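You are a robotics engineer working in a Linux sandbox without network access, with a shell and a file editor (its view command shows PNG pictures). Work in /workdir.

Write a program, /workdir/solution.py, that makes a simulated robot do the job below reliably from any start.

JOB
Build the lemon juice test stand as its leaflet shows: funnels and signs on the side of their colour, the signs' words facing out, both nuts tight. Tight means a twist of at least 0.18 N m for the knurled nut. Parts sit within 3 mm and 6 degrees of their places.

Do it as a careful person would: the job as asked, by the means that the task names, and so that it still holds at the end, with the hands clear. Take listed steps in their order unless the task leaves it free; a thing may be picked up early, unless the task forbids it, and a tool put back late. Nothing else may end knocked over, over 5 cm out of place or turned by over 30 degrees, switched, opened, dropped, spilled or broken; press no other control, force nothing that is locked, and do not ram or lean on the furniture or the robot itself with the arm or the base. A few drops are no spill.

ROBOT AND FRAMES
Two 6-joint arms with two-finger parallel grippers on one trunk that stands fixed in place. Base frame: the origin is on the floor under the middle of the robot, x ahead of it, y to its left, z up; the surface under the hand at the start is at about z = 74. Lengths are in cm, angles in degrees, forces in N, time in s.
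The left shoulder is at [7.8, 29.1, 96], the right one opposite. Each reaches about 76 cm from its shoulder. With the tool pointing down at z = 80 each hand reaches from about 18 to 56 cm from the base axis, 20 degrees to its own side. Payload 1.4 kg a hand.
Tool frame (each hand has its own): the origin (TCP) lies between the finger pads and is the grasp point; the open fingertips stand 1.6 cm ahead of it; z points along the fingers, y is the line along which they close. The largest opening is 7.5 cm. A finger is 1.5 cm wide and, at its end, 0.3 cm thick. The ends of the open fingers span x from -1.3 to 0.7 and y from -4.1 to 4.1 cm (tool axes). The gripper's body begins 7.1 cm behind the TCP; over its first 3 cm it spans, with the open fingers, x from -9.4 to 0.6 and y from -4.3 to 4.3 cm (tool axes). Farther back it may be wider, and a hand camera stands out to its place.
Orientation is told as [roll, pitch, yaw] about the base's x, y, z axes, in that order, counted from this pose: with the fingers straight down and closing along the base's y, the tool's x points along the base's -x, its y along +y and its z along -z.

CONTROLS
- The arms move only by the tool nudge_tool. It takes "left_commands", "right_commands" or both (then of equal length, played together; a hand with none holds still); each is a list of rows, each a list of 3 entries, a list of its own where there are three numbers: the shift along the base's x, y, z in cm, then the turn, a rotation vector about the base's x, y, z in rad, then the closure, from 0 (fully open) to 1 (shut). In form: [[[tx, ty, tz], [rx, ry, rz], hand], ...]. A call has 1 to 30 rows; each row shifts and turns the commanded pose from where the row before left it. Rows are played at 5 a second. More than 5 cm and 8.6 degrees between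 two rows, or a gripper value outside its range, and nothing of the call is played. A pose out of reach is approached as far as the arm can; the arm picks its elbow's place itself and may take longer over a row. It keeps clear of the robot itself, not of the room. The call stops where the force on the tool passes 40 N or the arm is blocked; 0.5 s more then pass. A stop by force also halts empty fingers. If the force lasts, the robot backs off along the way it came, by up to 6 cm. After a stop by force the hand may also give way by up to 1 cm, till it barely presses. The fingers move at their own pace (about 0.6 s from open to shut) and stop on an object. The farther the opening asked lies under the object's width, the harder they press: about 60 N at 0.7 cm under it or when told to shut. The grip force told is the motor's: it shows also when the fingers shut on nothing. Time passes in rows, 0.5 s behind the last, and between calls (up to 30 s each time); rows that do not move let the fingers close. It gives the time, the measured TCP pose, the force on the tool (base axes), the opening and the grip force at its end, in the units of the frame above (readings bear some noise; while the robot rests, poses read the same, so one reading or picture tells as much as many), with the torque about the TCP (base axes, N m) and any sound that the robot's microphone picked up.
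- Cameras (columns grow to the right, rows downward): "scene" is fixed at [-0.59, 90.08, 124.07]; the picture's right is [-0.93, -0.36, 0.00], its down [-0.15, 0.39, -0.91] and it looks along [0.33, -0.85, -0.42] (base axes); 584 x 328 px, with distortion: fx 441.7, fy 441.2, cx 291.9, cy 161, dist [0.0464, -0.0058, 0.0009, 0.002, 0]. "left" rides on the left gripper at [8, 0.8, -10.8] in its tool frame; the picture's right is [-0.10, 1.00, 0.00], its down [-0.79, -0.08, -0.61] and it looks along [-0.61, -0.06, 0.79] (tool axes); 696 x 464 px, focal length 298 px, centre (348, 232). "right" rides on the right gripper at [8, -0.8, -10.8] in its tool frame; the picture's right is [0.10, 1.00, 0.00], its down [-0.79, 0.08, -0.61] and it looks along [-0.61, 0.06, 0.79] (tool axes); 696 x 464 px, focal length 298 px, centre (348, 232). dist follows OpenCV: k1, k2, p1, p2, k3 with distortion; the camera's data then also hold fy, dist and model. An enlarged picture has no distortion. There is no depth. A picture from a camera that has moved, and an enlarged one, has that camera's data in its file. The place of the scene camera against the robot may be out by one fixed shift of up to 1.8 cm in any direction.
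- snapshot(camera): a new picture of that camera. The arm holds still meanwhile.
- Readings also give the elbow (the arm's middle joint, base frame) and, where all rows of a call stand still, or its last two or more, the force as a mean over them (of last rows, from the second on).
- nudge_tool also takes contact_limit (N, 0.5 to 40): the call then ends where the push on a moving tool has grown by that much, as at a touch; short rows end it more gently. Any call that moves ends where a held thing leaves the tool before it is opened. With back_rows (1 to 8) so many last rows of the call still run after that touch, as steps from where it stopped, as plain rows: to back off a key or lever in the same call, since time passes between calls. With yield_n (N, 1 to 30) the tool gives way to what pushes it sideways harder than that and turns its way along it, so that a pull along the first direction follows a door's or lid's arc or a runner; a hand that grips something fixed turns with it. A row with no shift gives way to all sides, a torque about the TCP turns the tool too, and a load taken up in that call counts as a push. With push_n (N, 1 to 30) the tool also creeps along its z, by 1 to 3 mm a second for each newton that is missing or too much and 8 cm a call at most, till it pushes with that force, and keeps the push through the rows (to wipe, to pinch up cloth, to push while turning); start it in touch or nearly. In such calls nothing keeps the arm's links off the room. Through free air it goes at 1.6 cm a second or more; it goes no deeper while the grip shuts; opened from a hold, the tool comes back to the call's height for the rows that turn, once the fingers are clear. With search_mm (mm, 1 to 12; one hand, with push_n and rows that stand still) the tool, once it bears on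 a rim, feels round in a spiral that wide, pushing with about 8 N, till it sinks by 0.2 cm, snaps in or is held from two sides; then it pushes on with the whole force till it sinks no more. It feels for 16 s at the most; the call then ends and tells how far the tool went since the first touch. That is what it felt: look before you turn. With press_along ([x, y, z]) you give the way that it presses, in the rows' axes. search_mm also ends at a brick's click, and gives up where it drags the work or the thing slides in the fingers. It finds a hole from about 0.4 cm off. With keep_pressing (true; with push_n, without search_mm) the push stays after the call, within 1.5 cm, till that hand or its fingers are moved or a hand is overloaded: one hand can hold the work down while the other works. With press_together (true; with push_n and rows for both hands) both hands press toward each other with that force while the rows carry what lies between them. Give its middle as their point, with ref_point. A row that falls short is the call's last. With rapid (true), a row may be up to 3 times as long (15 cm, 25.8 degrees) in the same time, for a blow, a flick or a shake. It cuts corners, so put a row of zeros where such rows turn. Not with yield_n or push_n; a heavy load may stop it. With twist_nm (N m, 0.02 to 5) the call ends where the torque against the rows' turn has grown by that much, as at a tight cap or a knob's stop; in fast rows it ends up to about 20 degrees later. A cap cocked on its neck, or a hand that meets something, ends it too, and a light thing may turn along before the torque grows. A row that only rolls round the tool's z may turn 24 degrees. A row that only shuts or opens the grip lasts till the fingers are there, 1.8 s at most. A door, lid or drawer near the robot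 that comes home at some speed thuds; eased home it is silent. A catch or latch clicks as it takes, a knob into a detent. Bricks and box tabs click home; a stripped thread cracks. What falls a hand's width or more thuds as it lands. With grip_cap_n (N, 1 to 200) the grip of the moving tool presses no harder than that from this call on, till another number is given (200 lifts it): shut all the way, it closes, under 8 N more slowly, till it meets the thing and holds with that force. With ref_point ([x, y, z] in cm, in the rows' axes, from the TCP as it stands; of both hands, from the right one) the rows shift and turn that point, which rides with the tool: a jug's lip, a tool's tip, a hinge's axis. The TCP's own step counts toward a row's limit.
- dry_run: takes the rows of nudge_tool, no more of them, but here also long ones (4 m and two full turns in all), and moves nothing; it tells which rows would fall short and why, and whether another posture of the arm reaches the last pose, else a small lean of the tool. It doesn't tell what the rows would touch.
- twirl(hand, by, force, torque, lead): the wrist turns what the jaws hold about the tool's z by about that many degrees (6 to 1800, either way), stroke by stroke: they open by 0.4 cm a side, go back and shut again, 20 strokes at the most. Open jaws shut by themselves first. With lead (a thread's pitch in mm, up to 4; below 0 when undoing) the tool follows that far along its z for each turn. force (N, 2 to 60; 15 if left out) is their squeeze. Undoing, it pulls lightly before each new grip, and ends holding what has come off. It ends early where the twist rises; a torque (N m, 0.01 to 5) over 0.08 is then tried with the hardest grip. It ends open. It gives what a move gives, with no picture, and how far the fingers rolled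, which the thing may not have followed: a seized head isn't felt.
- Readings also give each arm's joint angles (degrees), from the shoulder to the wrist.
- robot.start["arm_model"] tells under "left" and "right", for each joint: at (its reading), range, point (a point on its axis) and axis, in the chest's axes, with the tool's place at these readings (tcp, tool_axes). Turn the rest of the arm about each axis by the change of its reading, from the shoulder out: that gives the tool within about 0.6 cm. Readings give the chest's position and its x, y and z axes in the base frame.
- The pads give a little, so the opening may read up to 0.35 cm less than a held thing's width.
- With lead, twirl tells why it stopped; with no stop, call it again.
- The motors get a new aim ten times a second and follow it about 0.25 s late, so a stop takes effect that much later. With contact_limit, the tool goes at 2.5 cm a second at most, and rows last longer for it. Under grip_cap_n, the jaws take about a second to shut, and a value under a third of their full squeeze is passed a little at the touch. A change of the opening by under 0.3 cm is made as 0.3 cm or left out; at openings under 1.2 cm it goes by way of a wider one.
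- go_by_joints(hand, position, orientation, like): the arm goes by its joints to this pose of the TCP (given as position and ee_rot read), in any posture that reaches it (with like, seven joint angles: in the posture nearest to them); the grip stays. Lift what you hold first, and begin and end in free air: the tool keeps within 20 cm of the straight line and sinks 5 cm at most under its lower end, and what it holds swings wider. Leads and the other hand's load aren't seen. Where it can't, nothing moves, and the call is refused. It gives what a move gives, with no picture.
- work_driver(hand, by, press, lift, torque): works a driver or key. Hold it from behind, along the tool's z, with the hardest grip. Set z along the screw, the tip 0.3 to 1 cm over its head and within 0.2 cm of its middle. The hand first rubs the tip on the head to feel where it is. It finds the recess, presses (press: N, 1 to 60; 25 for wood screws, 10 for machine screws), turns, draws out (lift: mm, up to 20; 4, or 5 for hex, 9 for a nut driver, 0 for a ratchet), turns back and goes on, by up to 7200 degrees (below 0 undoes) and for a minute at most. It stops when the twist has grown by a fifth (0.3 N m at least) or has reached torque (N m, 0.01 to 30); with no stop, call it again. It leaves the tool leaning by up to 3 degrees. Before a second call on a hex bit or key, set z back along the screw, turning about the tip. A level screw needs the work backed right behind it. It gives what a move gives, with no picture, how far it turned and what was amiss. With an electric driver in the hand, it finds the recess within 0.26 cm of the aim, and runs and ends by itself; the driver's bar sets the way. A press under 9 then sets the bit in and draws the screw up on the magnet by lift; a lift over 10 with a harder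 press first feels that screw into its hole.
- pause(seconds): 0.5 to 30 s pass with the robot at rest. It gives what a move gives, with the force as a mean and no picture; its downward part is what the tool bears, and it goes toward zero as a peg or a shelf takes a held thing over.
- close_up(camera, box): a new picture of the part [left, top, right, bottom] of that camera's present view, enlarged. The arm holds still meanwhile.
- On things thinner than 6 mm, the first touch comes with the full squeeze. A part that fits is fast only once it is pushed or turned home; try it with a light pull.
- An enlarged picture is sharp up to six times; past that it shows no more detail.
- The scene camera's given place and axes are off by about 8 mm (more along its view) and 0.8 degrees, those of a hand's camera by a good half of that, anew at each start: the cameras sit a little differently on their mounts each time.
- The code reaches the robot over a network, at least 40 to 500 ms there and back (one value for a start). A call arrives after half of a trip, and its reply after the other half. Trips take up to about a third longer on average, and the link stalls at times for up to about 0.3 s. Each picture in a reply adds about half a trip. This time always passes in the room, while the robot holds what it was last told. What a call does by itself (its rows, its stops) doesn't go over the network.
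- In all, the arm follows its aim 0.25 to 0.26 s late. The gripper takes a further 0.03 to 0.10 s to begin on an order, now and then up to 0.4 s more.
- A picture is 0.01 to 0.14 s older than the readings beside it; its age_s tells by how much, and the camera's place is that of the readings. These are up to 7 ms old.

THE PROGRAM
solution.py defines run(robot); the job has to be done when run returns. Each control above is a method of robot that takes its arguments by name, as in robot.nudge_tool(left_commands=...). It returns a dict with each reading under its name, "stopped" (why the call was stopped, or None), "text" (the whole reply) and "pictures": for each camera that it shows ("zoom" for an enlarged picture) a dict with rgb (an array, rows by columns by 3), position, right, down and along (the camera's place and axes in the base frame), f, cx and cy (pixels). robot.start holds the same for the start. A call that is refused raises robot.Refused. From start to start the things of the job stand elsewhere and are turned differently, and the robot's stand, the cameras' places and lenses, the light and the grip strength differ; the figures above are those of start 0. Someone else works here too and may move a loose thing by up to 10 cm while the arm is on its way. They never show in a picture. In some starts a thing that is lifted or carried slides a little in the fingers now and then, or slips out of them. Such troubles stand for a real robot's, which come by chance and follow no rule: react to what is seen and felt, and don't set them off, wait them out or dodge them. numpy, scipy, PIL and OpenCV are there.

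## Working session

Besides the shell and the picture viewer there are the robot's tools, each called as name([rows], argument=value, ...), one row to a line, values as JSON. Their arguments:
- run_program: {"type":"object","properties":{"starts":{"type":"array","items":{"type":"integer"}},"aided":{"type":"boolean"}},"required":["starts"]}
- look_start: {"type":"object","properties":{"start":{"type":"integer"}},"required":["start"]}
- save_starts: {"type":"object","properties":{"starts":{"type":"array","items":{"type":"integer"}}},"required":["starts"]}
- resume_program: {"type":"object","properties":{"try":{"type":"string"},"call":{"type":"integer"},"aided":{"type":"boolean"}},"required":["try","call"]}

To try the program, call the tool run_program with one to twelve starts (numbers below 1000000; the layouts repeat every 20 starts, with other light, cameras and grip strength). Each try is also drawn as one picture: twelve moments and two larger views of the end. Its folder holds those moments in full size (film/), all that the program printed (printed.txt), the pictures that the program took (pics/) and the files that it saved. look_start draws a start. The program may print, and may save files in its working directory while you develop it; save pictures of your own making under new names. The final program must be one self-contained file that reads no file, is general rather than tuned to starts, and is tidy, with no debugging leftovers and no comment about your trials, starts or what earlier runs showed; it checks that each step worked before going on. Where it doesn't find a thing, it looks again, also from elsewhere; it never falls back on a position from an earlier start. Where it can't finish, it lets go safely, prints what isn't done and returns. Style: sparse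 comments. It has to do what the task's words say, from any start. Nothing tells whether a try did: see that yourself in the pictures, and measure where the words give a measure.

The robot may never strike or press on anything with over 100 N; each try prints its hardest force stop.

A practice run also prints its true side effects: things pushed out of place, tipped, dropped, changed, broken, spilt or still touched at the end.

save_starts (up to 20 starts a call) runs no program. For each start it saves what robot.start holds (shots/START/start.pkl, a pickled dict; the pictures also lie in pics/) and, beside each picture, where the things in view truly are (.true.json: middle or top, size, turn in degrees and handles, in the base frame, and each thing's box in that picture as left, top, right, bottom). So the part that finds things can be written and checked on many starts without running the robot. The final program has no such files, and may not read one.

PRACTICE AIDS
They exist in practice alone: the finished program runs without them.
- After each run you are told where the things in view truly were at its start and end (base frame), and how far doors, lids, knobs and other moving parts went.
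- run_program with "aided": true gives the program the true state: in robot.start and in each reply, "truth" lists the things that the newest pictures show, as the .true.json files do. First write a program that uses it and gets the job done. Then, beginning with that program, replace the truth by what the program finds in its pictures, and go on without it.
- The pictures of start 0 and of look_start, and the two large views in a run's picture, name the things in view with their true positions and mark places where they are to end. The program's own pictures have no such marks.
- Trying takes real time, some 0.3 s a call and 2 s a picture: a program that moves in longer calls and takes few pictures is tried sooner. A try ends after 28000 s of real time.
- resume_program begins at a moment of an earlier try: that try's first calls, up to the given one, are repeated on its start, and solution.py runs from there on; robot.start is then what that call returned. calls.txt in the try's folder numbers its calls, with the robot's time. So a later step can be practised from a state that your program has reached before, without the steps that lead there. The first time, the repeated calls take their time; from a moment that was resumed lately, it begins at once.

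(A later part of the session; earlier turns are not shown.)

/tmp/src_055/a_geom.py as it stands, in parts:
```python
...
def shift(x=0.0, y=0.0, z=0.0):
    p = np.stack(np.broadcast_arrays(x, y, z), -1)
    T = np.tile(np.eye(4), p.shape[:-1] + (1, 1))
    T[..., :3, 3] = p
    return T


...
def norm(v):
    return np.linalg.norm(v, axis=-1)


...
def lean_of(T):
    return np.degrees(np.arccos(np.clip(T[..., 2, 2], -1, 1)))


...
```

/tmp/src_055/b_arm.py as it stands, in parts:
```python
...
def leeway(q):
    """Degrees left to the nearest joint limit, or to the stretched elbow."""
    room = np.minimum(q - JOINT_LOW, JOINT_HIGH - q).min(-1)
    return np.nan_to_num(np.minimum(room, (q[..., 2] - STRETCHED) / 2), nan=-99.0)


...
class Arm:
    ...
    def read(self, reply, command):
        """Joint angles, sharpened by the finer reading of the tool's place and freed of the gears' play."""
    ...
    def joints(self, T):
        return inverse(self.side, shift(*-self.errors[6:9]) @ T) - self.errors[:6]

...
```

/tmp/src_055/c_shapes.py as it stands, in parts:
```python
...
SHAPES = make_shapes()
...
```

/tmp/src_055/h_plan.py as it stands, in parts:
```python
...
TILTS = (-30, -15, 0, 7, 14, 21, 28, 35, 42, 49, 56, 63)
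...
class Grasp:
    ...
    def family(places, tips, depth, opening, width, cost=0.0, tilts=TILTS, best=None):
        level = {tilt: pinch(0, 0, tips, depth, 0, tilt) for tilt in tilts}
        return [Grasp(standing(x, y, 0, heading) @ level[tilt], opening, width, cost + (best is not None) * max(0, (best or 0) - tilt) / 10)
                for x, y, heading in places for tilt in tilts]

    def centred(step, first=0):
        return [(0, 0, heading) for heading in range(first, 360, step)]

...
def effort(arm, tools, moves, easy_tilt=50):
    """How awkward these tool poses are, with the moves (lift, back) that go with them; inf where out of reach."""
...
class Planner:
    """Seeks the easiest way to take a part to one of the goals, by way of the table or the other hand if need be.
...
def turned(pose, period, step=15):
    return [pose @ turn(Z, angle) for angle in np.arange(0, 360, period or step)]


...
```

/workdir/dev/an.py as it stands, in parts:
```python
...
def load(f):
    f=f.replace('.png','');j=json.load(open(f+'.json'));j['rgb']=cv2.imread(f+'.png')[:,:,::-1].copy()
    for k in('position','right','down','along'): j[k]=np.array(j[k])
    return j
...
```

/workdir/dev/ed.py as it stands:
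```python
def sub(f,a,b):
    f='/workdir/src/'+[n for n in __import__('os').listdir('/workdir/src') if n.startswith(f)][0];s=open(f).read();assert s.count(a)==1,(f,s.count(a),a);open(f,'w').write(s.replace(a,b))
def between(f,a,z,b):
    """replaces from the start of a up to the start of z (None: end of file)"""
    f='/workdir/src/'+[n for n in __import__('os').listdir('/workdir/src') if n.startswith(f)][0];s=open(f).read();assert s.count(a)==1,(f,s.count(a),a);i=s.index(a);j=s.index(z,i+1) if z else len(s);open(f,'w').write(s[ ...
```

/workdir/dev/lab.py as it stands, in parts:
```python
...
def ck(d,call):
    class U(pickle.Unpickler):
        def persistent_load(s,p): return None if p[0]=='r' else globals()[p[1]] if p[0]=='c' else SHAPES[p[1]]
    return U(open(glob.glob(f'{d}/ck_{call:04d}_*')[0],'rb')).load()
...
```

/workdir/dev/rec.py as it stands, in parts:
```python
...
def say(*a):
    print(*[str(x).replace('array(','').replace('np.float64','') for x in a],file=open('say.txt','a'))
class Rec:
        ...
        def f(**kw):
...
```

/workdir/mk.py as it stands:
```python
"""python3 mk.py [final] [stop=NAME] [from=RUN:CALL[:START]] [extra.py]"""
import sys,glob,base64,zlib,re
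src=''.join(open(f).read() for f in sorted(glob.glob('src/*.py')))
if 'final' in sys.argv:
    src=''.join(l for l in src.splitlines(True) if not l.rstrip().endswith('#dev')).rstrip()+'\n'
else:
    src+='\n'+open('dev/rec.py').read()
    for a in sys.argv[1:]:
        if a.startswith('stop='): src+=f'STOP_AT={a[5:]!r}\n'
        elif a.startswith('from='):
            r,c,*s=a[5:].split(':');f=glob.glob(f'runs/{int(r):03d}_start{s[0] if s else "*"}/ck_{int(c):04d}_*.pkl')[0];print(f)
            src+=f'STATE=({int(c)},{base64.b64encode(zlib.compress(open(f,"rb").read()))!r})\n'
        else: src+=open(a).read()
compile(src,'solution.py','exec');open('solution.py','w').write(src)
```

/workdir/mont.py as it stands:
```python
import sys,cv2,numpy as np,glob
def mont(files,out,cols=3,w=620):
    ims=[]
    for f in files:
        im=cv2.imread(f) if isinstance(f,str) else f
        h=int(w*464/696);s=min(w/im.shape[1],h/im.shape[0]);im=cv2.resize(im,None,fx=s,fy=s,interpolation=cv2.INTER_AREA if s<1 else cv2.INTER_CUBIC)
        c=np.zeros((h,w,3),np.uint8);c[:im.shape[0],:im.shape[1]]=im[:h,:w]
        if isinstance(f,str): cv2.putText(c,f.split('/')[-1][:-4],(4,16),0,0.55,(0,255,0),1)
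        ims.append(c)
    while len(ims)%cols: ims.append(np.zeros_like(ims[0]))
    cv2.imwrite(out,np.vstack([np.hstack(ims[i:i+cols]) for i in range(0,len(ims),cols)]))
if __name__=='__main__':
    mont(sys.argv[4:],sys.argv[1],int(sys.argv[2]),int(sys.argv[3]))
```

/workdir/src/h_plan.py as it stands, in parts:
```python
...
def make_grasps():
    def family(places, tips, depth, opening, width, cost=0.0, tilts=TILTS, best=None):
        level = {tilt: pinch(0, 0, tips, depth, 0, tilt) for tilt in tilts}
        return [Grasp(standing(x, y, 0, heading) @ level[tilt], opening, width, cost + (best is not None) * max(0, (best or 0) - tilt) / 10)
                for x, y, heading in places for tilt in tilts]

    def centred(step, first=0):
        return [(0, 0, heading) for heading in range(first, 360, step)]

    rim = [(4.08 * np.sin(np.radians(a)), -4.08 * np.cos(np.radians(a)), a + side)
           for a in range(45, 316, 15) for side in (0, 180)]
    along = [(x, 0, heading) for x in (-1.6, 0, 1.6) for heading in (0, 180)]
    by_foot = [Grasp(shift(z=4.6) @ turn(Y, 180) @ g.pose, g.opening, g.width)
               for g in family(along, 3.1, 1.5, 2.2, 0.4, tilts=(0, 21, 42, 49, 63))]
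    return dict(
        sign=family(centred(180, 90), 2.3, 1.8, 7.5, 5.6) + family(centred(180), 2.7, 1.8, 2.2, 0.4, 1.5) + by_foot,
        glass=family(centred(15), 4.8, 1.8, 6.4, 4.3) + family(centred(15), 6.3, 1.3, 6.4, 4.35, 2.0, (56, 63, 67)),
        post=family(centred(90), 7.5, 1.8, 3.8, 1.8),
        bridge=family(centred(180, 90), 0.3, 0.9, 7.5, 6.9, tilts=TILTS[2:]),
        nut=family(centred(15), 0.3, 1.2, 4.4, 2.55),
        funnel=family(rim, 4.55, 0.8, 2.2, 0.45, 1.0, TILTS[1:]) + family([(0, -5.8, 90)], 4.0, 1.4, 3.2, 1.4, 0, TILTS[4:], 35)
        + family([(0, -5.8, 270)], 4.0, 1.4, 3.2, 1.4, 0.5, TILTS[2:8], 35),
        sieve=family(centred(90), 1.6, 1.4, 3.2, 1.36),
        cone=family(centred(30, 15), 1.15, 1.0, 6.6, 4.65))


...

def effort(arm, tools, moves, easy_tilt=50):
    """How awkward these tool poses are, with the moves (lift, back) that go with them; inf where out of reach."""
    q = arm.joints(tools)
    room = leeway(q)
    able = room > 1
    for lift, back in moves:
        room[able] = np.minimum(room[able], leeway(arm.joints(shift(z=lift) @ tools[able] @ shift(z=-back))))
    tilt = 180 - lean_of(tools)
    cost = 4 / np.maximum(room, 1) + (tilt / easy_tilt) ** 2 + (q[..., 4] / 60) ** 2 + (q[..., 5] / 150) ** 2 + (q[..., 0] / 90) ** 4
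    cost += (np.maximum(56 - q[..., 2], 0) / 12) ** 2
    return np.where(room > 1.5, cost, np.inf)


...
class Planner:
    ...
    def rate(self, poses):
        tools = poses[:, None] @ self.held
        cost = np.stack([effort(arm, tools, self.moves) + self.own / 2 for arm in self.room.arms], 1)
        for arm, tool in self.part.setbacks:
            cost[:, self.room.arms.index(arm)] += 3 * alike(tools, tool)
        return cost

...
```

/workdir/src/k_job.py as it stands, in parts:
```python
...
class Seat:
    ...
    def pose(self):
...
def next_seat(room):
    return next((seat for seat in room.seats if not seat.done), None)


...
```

```bash
cd /workdir && cat > dev/q8.py <<'E'
import glob,re,collections,sys
n=0
for d in sorted(glob.glob('runs/0[45][0-9]_start*')+glob.glob('runs/06*_start*')):
    if int(d[5:8])<int(sys.argv[1]): continue
    try: L=open(d+'/say.txt').read().split('\n')
    except: continue
    n+=1;prev=None;slid=False
    for l in L:
        m=re.match(r"^([\d.]+) (\d+) ([a-z ]+) \[(.*)",l)
        if 'SLID' in l or 'TROUBLE' in l or 'socket' in l: slid=True
        if not m: continue
        steps=re.findall(r"\('(\w+)', '(\w+)', (-?\d+)",m[4])
        if prev and prev[0]==m[3] and prev[1][0][0] in('pick','air') and steps[0][0]!='pick' and len(steps)>len(prev[1])-1 and not slid:
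            print(d[5:],int(d.split('start')[1])%20,m[2],m[3],[''.join((a[0],b[0],c)) for a,b,c in prev[1]],'->',[''.join((a[0],b[0],c)) for a,b,c in steps])
        prev=m[3],steps;slid=False
print(n)
E
python3 dev/q8.py 44
```

```text
044_start45 5 812 blue funnel ['pr49', 'al42', 'sl42'] -> ['tr49', 'pl35', 'sl35']
044_start63 3 856 sieve ['pr42', 'sr42'] -> ['tr41', 'pr49', 'sr49']
044_start65 5 824 blue funnel ['pr49', 'al42', 'sl42'] -> ['tr49', 'pl35', 'sl35']
047_start80 0 358 bridge ['pr21', 'sr21'] -> ['tr20', 'pr28', 'sr28']
047_start92 12 732 blue funnel ['pr56', 'al35', 'sl35'] -> ['tr55', 'pl35', 'sl35']
048_start105 5 872 blue funnel ['pr49', 'al42', 'sl42'] -> ['tr49', 'pl35', 'sl35']
048_start115 15 638 nut ['pl28', 'sl28'] -> ['tl27', 'pl28', 'sl28']
049_start125 5 956 blue funnel ['pr49', 'al42', 'sl42'] -> ['tr49', 'pl35', 'sl35']
050_start132 12 702 blue funnel ['pr56', 'al42', 'sl42'] -> ['tr55', 'pl35', 'sl35']
050_start133 13 1195 sieve ['pr49', 'sr49'] -> ['tr48', 'pr49', 'sr49']
050_start145 5 917 blue funnel ['pr56', 'al42', 'sl42'] -> ['tr54', 'pl35', 'sl35']
050_start155 15 812 blue funnel ['pr49', 'al49', 'sl49'] -> ['tr49', 'pr49', 'sr49']
052_start157 17 307 bridge ['pl35', 'sl35'] -> ['tl30', 'pl35', 'sl35']
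055_start167 7 578 nut ['pl0', 'sl0'] -> ['tl1', 'pl0', 'sl0']
055_start167 7 594 nut ['pl0', 'sl0'] -> ['tl0', 'pl0', 'sl0']
055_start167 7 610 nut ['pl0', 'sl0'] -> ['tl1', 'pl0', 'sl0']
055_start171 11 347 bridge ['pl35', 'sl35'] -> ['tl27', 'pl35', 'sl35']
055_start172 12 829 blue funnel ['pr56', 'al35', 'sl35'] -> ['tr55', 'pl35', 'sl35']
056_start183 3 882 sieve ['pr42', 'sr42'] -> ['tr42', 'pr49', 'sr49']
057_start197 17 287 bridge ['pl35', 'sl35'] -> ['tl31', 'pl35', 'sl35']
057_start203 3 859 sieve ['pr42', 'sr42'] -> ['tr41', 'pr49', 'sr49']
060_start233 13 1336 sieve ['pr49', 'sr49'] -> ['tr48', 'pr49', 'sr49']
107
```

```bash
cd /workdir && rm -rf /tmp/src_059 && cp -r src /tmp/src_059 && cat dev/lab.py | head -30; nproc; cat > dev/p9.py <<'E'
exec(open('/workdir/dev/lab.py').read())
import multiprocessing as mp
say=lambda *a:None
def job(a):
    d,c=a
    room=ck(d,c);seat=next_seat(room)
    if not seat or any(x.load for x in room.arms): return None
    for p in room.parts: p.shape=SHAPES[p.kind]
    T=seat.pose();p=min([p for p in room.parts if (p.kind,p.colour)==(seat.kind,seat.colour) and not p.done],key=lambda p:norm(p.pose[:2,3]-T[:2,3]))
    try:
        P=Planner(room,p,turned(T,30 if p.kind=='cone' else p.shape.period));S=P.steps()
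    except Trouble as e: return f'{int(d.split("start")[1])%20:2d} {seat.name}','noway'
    lw=lambda a,g,T:min(leeway(a.joints(shift(z=l)@T@g.pose@shift(z=-b))) for l,b in [(0,0)]+P.moves)
    return f'{int(d.split("start")[1])%20:2d} {seat.name}',' '.join(f'{h[0]}{a.name[0]}{round(180-lean_of(g.pose))}({lw(a,g,T):.0f})' for h,a,g,T in S)
J=[(d,int(f.split('ck_')[1][:4])) for d in sorted(glob.glob('/workdir/runs/055_start*')+glob.glob('/workdir/runs/056_start*')) for f in sorted(glob.glob(d+'/ck_*'))]
with mp.get_context('fork').Pool() as pool: R=[r for r in pool.map(job,J,1) if r]
pickle.dump(R,open(sys.argv[1],'wb'))
E
export OMP_NUM_THREADS=1 OPENBLAS_NUM_THREADS=1; time python3 dev/p9.py /tmp/plans_old.pkl
```

```text
import sys,glob,os,pickle,time
sys.path.insert(0,'/workdir')
for _f in sorted(glob.glob('/workdir/src/*.py')): exec(compile(open(_f).read(),_f,'exec'))
from mont import mont
from lay import things
np.set_printoptions(precision=2,suppress=True,linewidth=200)
class Fake: pass
def rundir(n,s=None): return glob.glob(f'/workdir/runs/{int(n):03d}_start{"*" if s is None else s}')[0]
def survey_data(d,cal=True):
    r=Fake();r.start=pickle.load(open(d+'/log.pkl','rb'))[0][2];room=Room(r);A={a.name:a for a in room.arms};V=[]
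    for p in pickle.load(open(d+'/views.pkl','rb')):
        a=A[p['arm']];a.q=a.command=p['posture'];V.append(View(p,a,[]))
    def repose():
        for v in V: T=v.arm.tool_at(v.posture);v.set_pose(T@v.arm.camera_mount());v.hands=hand_solids(T,7.5)
    repose()
    if os.path.exists(d+'/cal.pkl'): S,F=pickle.load(open(d+'/cal.pkl','rb'))
    else:
        S=[(i,v.inverse@f.pose) for i,v in enumerate(V[:18]) for f in [slab_in(v)] if f];F={a.name:fingers_in([v for v in V if v.arm is a]) for a in room.arms}
        pickle.dump((S,F),open(d+'/cal.pkl','wb'))
    S=[(V[i],T) for i,T in S];F={A[k]:f for k,f in F.items()}
    slab=calibrate(room.arms,S,F);repose()
    return room,V,S,F,slab
def overlay(view,shape,T,E=None,size=420,pad=15,col=(0,255,0)):
    if E is None:
        eye=apply(inv(T),view.eye);E=shape.outline(eye)
        for s in shape.solids: E=E[~s.hides(eye,E[:,:3],-.04)]
    u=view.project(apply(T,E[:,:3]));lo=u.min(0)-pad;hi=u.max(0)+pad;k=min(size*1.5/(hi-lo)[0],size/(hi-lo)[1]);c=(lo+hi)/2
    o=np.array([size*.75,size/2])-c*k
    im=cv2.warpAffine((255*(view.rgb[:,:,::-1]/255.)**.75).astype(np.uint8),np.array([[k,0,o[0]],[0,k,o[1]]]),(int(size*1.5),size),flags=cv2.INTER_CUBIC)
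    for p in u*k+o: cv2.circle(im,(int(p[0]*16),int(p[1]*16)),14,col,-1,cv2.LINE_AA,4)
2
real	2m53.271s
user	5m20.371s
sys	0m2.805s
```

```bash
cd /workdir && python3 - <<'E'
exec(open('/workdir/dev/ed.py').read())
sub('h_','def effort(arm, tools, moves, easy_tilt=50):','def effort(arm, tools, moves, easy_tilt=50, caution=0):')
sub('h_','''    cost += (np.maximum(56 - q[..., 2], 0) / 12) ** 2
''','''    cost += (np.maximum(56 - q[..., 2], 0) / 12) ** 2 + caution / np.maximum(room, 1) ** 2
''')
sub('h_','''        tools = poses[:, None] @ self.held
        cost = np.stack([effort(arm, tools, self.moves) + self.own / 2 for arm in self.room.arms], 1)
''','''        tools, caution = poses[:, None] @ self.held, np.full(len(self.held), 25)
        # A grasp that is yet to be made will come out a little off, so it needs reach to spare.
        caution[-1] *= not self.holder
        cost = np.stack([effort(arm, tools, self.moves, caution=caution) + self.own / 2 for arm in self.room.arms], 1)
''')
sub('h_','''        sieve=family(centred(90), 1.6, 1.4, 3.2, 1.36),
        cone=family(centred(30, 15), 1.15, 1.0, 6.6, 4.65))''','''        sieve=family(centred(90), 1.6, 1.4, 3.2, 1.36, tilts=(*TILTS, 52)) + family(centred(90), 2.0, 1.1, 3.2, 1.36, 2.0, [56]),
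        cone=family(centred(30, 15), 1.15, 1.0, 6.6, 4.65, tilts=(*TILTS, 52)))''')
E
export OMP_NUM_THREADS=1 OPENBLAS_NUM_THREADS=1; python3 dev/p9.py /tmp/plans_new.pkl; python3 - <<'E'
import pickle,re
a,b=(pickle.load(open(f'/tmp/plans_{n}.pkl','rb')) for n in('old','new'))
n=0
for (k,x),(_,y) in zip(a,b):
    if x!=y: n+=1;print(k,'|',x,'->',y)
print(n,len(a))
print('thin:',[(k,y) for k,y in b if y=='noway' or min(map(int,re.findall(r'\((-?\d+)\)',y)))<5])
E
```

```text
 4 sign on the red side | pl28(37) sl28(2) -> pl42(41) sl42(15)
 4 post on the red side | pl14(13) tl14(30) pr14(39) sr14(12) -> pl21(20) tl21(35) pr21(43) sr21(19)
 4 post on the blue side | pl14(12) sl14(17) -> pl21(20) sl21(23)
 4 funnel on the blue side | pr35(10) sr35(9) -> pr42(21) sr42(15)
 5 glass on the red side | pl49(10) sl49(11) -> pr49(10) sr49(27)
 5 funnel on the blue side | pr42(13) tr42(41) pl35(40) sl35(7) -> pr56(24) al42(40) sl42(14)
 5 cone on the red side | pr42(11) sr42(10) -> pr42(15) sr42(10)
 6 cone on the red side | pr30(12) sr30(5) -> pl42(33) sl42(10)
 7 post on the blue side | pl21(9) sl21(20) -> pl28(18) sl28(25)
 7 nut on the blue side | pl0(26) sl0(2) -> pl14(37) sl14(8)
 7 sieve on the blue side | pr49(38) sr49(4) -> pr52(35) sr52(9)
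 7 cone on the red side | pl42(19) sl42(7) -> pl49(25) sl49(16)
 7 cone on the blue side | pr49(10) sr49(8) -> pr52(22) sr52(12)
 8 glass on the red side | pl7(44) sl7(15) -> pl14(41) sl14(22)
 8 nut on the red side | pl0(43) sl0(10) -> pl0(43) sl0(12)
 8 funnel on the red side | pr35(26) tr35(43) pl14(29) sl14(15) -> pr35(26) tr35(38) pl14(36) sl14(15)
 8 sieve on the red side | pl49(7) sl49(36) -> pl52(10) sl52(37)
 8 cone on the red side | pr49(11) sr49(10) -> pr52(14) sr52(13)
 8 cone on the blue side | pr35(34) sr35(6) -> pr42(38) sr42(15)
 9 sign on the red side | pl35(39) sl35(8) -> pl42(43) sl42(14)
 9 nut on the blue side | pl15(20) sl15(5) -> pl21(40) sl21(11)
 9 funnel on the blue side | pr21(13) tr21(34) pl35(44) sl35(25) -> pr28(22) tr28(34) pl35(44) sl35(25)
10 nut on the red side | pl35(12) sl35(12) -> pl35(19) sl35(12)
10 funnel on the blue side | pr63(25) sr63(5) -> pr35(26) tr35(26) pl35(40) sl35(31)
11 bridge | pl35(38) sl35(7) -> pl42(41) sl42(16)
11 sieve on the red side | pr7(18) tr7(25) pl35(44) sl35(8) -> pr14(24) tr14(29) pl42(39) sl42(17)
11 cone on the red side | pl35(31) sl35(7) -> pl42(36) sl42(16)
11 cone on the blue side | pr35(21) sr35(6) -> pr42(15) sr42(16)
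12 bridge | pr28(39) sr28(8) -> pr35(42) sr35(16)
12 nut on the blue side | pl15(22) sl15(3) -> pl21(41) sl21(7)
12 funnel on the blue side | pr56(18) al35(38) sl35(14) -> pr56(18) al42(41) sl42(19)
12 sieve on the red side | pr28(36) sr28(8) -> pr35(40) sr35(17)
12 cone on the red side | pr28(30) sr28(6) -> pr35(21) sr35(16)
12 cone on the blue side | pr35(18) sr35(6) -> pr42(13) sr42(15)
13 sieve on the red side | pr14(24) tr14(13) pl49(40) sl49(13) -> pr21(29) tr21(21) pl49(40) sl49(13)
13 sieve on the blue side | pr49(43) sr49(4) -> pr52(42) sr52(8)
13 cone on the red side | pl42(19) sl42(6) -> pl49(25) sl49(15)
13 cone on the blue side | pr49(19) sr49(7) -> pr52(17) sr52(12)
14 post on the blue side | pl7(14) sl7(22) -> pl14(21) sl14(27)
14 bridge | pr7(32) sr7(9) -> pr14(27) sr14(15)
14 nut on the red side | pl0(42) tl0(29) pr0(29) sr0(11) -> pl0(42) tl0(29) pr0(29) sr0(13)
14 nut on the blue side | pl0(23) sl0(9) -> pl0(23) sl0(11)
14 sieve on the blue side | pr21(38) sr21(7) -> pr28(31) sr28(13)
15 funnel on the blue side | pr42(14) tr42(27) pr49(42) sr49(13) -> pr49(14) al49(15) sl49(25)
15 cone on the red side | pr42(12) sr42(8) -> pr42(20) sr42(8)
15 cone on the blue side | pr0(38) tr0(26) pl42(41) sl42(9) -> pr52(22) sr52(5)
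16 glass on the blue side | pl7(40) sl7(14) -> pl14(44) sl14(21)
16 funnel on the blue side | pr7(16) tr7(25) pl35(35) sl35(36) -> pr7(16) tr7(40) pl35(34) sl35(36)
16 cone on the red side | pr42(13) sr42(13) -> pl49(23) sl49(32)
17 post on the red side | pl14(16) tl14(13) pr14(26) sr14(12) -> pl21(23) tl21(21) pr21(31) sr21(19)
17 bridge | pl0(22) tl0(40) pl35(15) sl35(9) -> pl7(27) tl7(27) pl35(43) sl35(9)
17 nut on the red side | pl7(34) tl7(27) pr14(32) sr14(5) -> pl7(34) tl7(25) pr15(25) sr15(8)
17 funnel on the blue side | pr35(37) sr35(8) -> pr42(41) sr42(14)
17 sieve on the red side | pr28(35) sr28(8) -> pr35(26) sr35(16)
18 glass on the red side | pl21(41) sl21(10) -> pl28(33) sl28(18)
18 post on the red side | pl7(15) tl7(42) pr14(30) sr14(15) -> pl14(22) tl14(40) pr14(38) sr14(15)
18 bridge | pl0(31) tl0(40) pl21(31) sl21(7) -> pl0(31) tl0(40) pl28(22) sl28(15)
18 nut on the red side | pl7(40) tl7(27) pr14(31) sr14(10) -> pl0(44) tl0(28) pr14(37) sr14(10)
19 cone on the blue side | pr0(37) tr0(27) pl35(37) sl35(15) -> pr7(42) tr7(32) pl35(37) sl35(15)
 0 glass on the red side | pl7(27) sl7(10) -> pl14(22) sl14(18)
 0 post on the red side | pl21(26) sl21(10) -> pl28(32) sl28(16)
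 0 post on the blue side | pl7(16) sl7(21) -> pl14(22) sl14(27)
 0 nut on the red side | pr0(21) sr0(9) -> pr0(21) sr0(11)
 0 nut on the blue side | pl0(43) sl0(9) -> pl0(43) sl0(11)
 0 funnel on the red side | pr14(20) sr14(13) -> pr21(25) sr21(19)
 1 glass on the blue side | pl14(25) sl14(14) -> pl21(31) sl21(21)
 1 nut on the blue side | pl0(37) sl0(3) -> pl14(45) sl14(15)
 2 glass on the red side | pl0(27) sl0(10) -> pl15(34) sl15(13)
 2 post on the blue side | pl7(20) sl7(18) -> pl14(26) sl14(24)
 2 bridge | pl0(36) tl0(41) pl14(39) sl14(11) -> pl0(36) tl0(41) pl21(30) sl21(18)
 2 funnel on the blue side | pr15(8) tr15(13) pl35(27) sl35(37) -> pr28(15) tr28(36) pl14(32) sl14(16)
 2 sieve on the red side | pr35(34) sr35(8) -> pl35(14) sl35(21)
 2 sieve on the blue side | pr7(40) tr7(39) pl14(30) sl14(12) -> pr7(40) tr7(39) pl21(35) sl21(19)
 3 post on the blue side | pl28(8) sl28(9) -> pl35(17) sl35(9)
 3 nut on the red side | pl7(29) tl7(27) pr35(34) sr35(9) -> pl7(29) tl7(35) pr35(39) sr35(9)
 3 cone on the red side | pr42(13) sr42(11) -> pr42(16) sr42(11)
 3 cone on the blue side | pr49(9) sr49(14) -> pr49(20) sr49(14)
77 300
thin: [(' 4 nut on the blue side', 'pl0(37) sl0(4)'), (' 7 bridge', 'pl35(42) sl35(4)'), ('11 nut on the blue side', 'pl7(43) tl7(27) pr15(21) sr15(4)'), ('13 sign on the red side', 'pl28(20) ar138(6) al49(2) sl49(17)'), ('17 sign on the red side', 'pl42(3) sl42(9)'), ('19 glass on the blue side', 'noway')]
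```

```bash
cd /workdir && python3 - <<'E'
exec(open('/workdir/dev/ed.py').read())
sub('h_','easy_tilt=50, caution=0):','easy_tilt=50, spare=0):')
sub('h_',' + caution / np.maximum(room, 1) ** 2',' + 0.8 * np.maximum(spare - np.maximum(room, 0), 0)')
sub('h_','''        tools, caution = poses[:, None] @ self.held, np.full(len(self.held), 25)
        # A grasp that is yet to be made will come out a little off, so it needs reach to spare.
        caution[-1] *= not self.holder
        cost = np.stack([effort(arm, tools, self.moves, caution=caution) + self.own / 2 for arm in self.room.arms], 1)
''','''        tools, spare = poses[:, None] @ self.held, np.full(len(self.held), 6)
        # A grasp that is yet to be made will come out a little off, so it needs reach to spare.
        spare[-1] *= not self.holder
        cost = np.stack([effort(arm, tools, self.moves, spare=spare) + self.own / 2 for arm in self.room.arms], 1)
''')
sub('h_','''        sieve=family(centred(90), 1.6, 1.4, 3.2, 1.36, tilts=(*TILTS, 52)) + family(centred(90), 2.0, 1.1, 3.2, 1.36, 2.0, [56]),
        cone=family(centred(30, 15), 1.15, 1.0, 6.6, 4.65, tilts=(*TILTS, 52)))''','''        sieve=family(centred(90), 1.6, 1.4, 3.2, 1.36) + family(centred(90), 1.8, 1.3, 3.2, 1.36, 1.2, [53]),
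        cone=family(centred(30, 15), 1.15, 1.0, 6.6, 4.65) + family(centred(30, 15), 1.3, 1.0, 6.6, 4.65, 1.2, [52]))''')
E
export OMP_NUM_THREADS=1 OPENBLAS_NUM_THREADS=1; python3 dev/p9.py /tmp/plans_new.pkl; cat > dev/p10.py <<'E'
import pickle,re
a,b=(pickle.load(open(f'/tmp/plans_{n}.pkl','rb')) for n in('old','new'))
n=0
for (k,x),(_,y) in zip(a,b):
    if x!=y: n+=1;print(k,'|',x,'->',y)
print(n,len(a))
print('thin:',[(k,y) for k,y in b if y=='noway' or min(map(int,re.findall(r'\((-?\d+)\)',y)))<6])
E
python3 dev/p10.py
```

```text
 4 sign on the red side | pl28(37) sl28(2) -> pl42(41) sl42(15)
 6 cone on the red side | pr30(12) sr30(5) -> pl42(33) sl42(10)
 7 nut on the blue side | pl0(26) sl0(2) -> pl14(37) sl14(8)
 7 sieve on the blue side | pr49(38) sr49(4) -> pr53(34) sr53(10)
 8 cone on the blue side | pr35(34) sr35(6) -> pr42(38) sr42(15)
 9 nut on the blue side | pl15(20) sl15(5) -> pl21(40) sl21(11)
10 funnel on the blue side | pr63(25) sr63(5) -> pr63(21) sr63(6)
12 nut on the blue side | pl15(22) sl15(3) -> pl21(41) sl21(7)
13 sieve on the blue side | pr49(43) sr49(4) -> pr53(41) sr53(10)
13 cone on the red side | pl42(19) sl42(6) -> pl49(25) sl49(15)
17 nut on the red side | pl7(34) tl7(27) pr14(32) sr14(5) -> pl7(34) tl7(25) pr15(25) sr15(8)
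 1 nut on the blue side | pl0(37) sl0(3) -> pl14(45) sl14(15)
12 300
thin: [(' 4 nut on the blue side', 'pl0(37) sl0(4)'), (' 7 bridge', 'pl35(42) sl35(4)'), ('11 nut on the blue side', 'pl7(43) tl7(27) pr15(21) sr15(4)'), ('13 sign on the red side', 'pl28(20) ar138(6) al49(2) sl49(17)'), ('17 sign on the red side', 'pl42(3) sl42(9)'), ('19 glass on the blue side', 'noway'), (' 1 funnel on the red side', 'pr0(5) sr0(10)')]
```

```bash
cd /workdir && python3 mk.py
```

```text
(no output)
```

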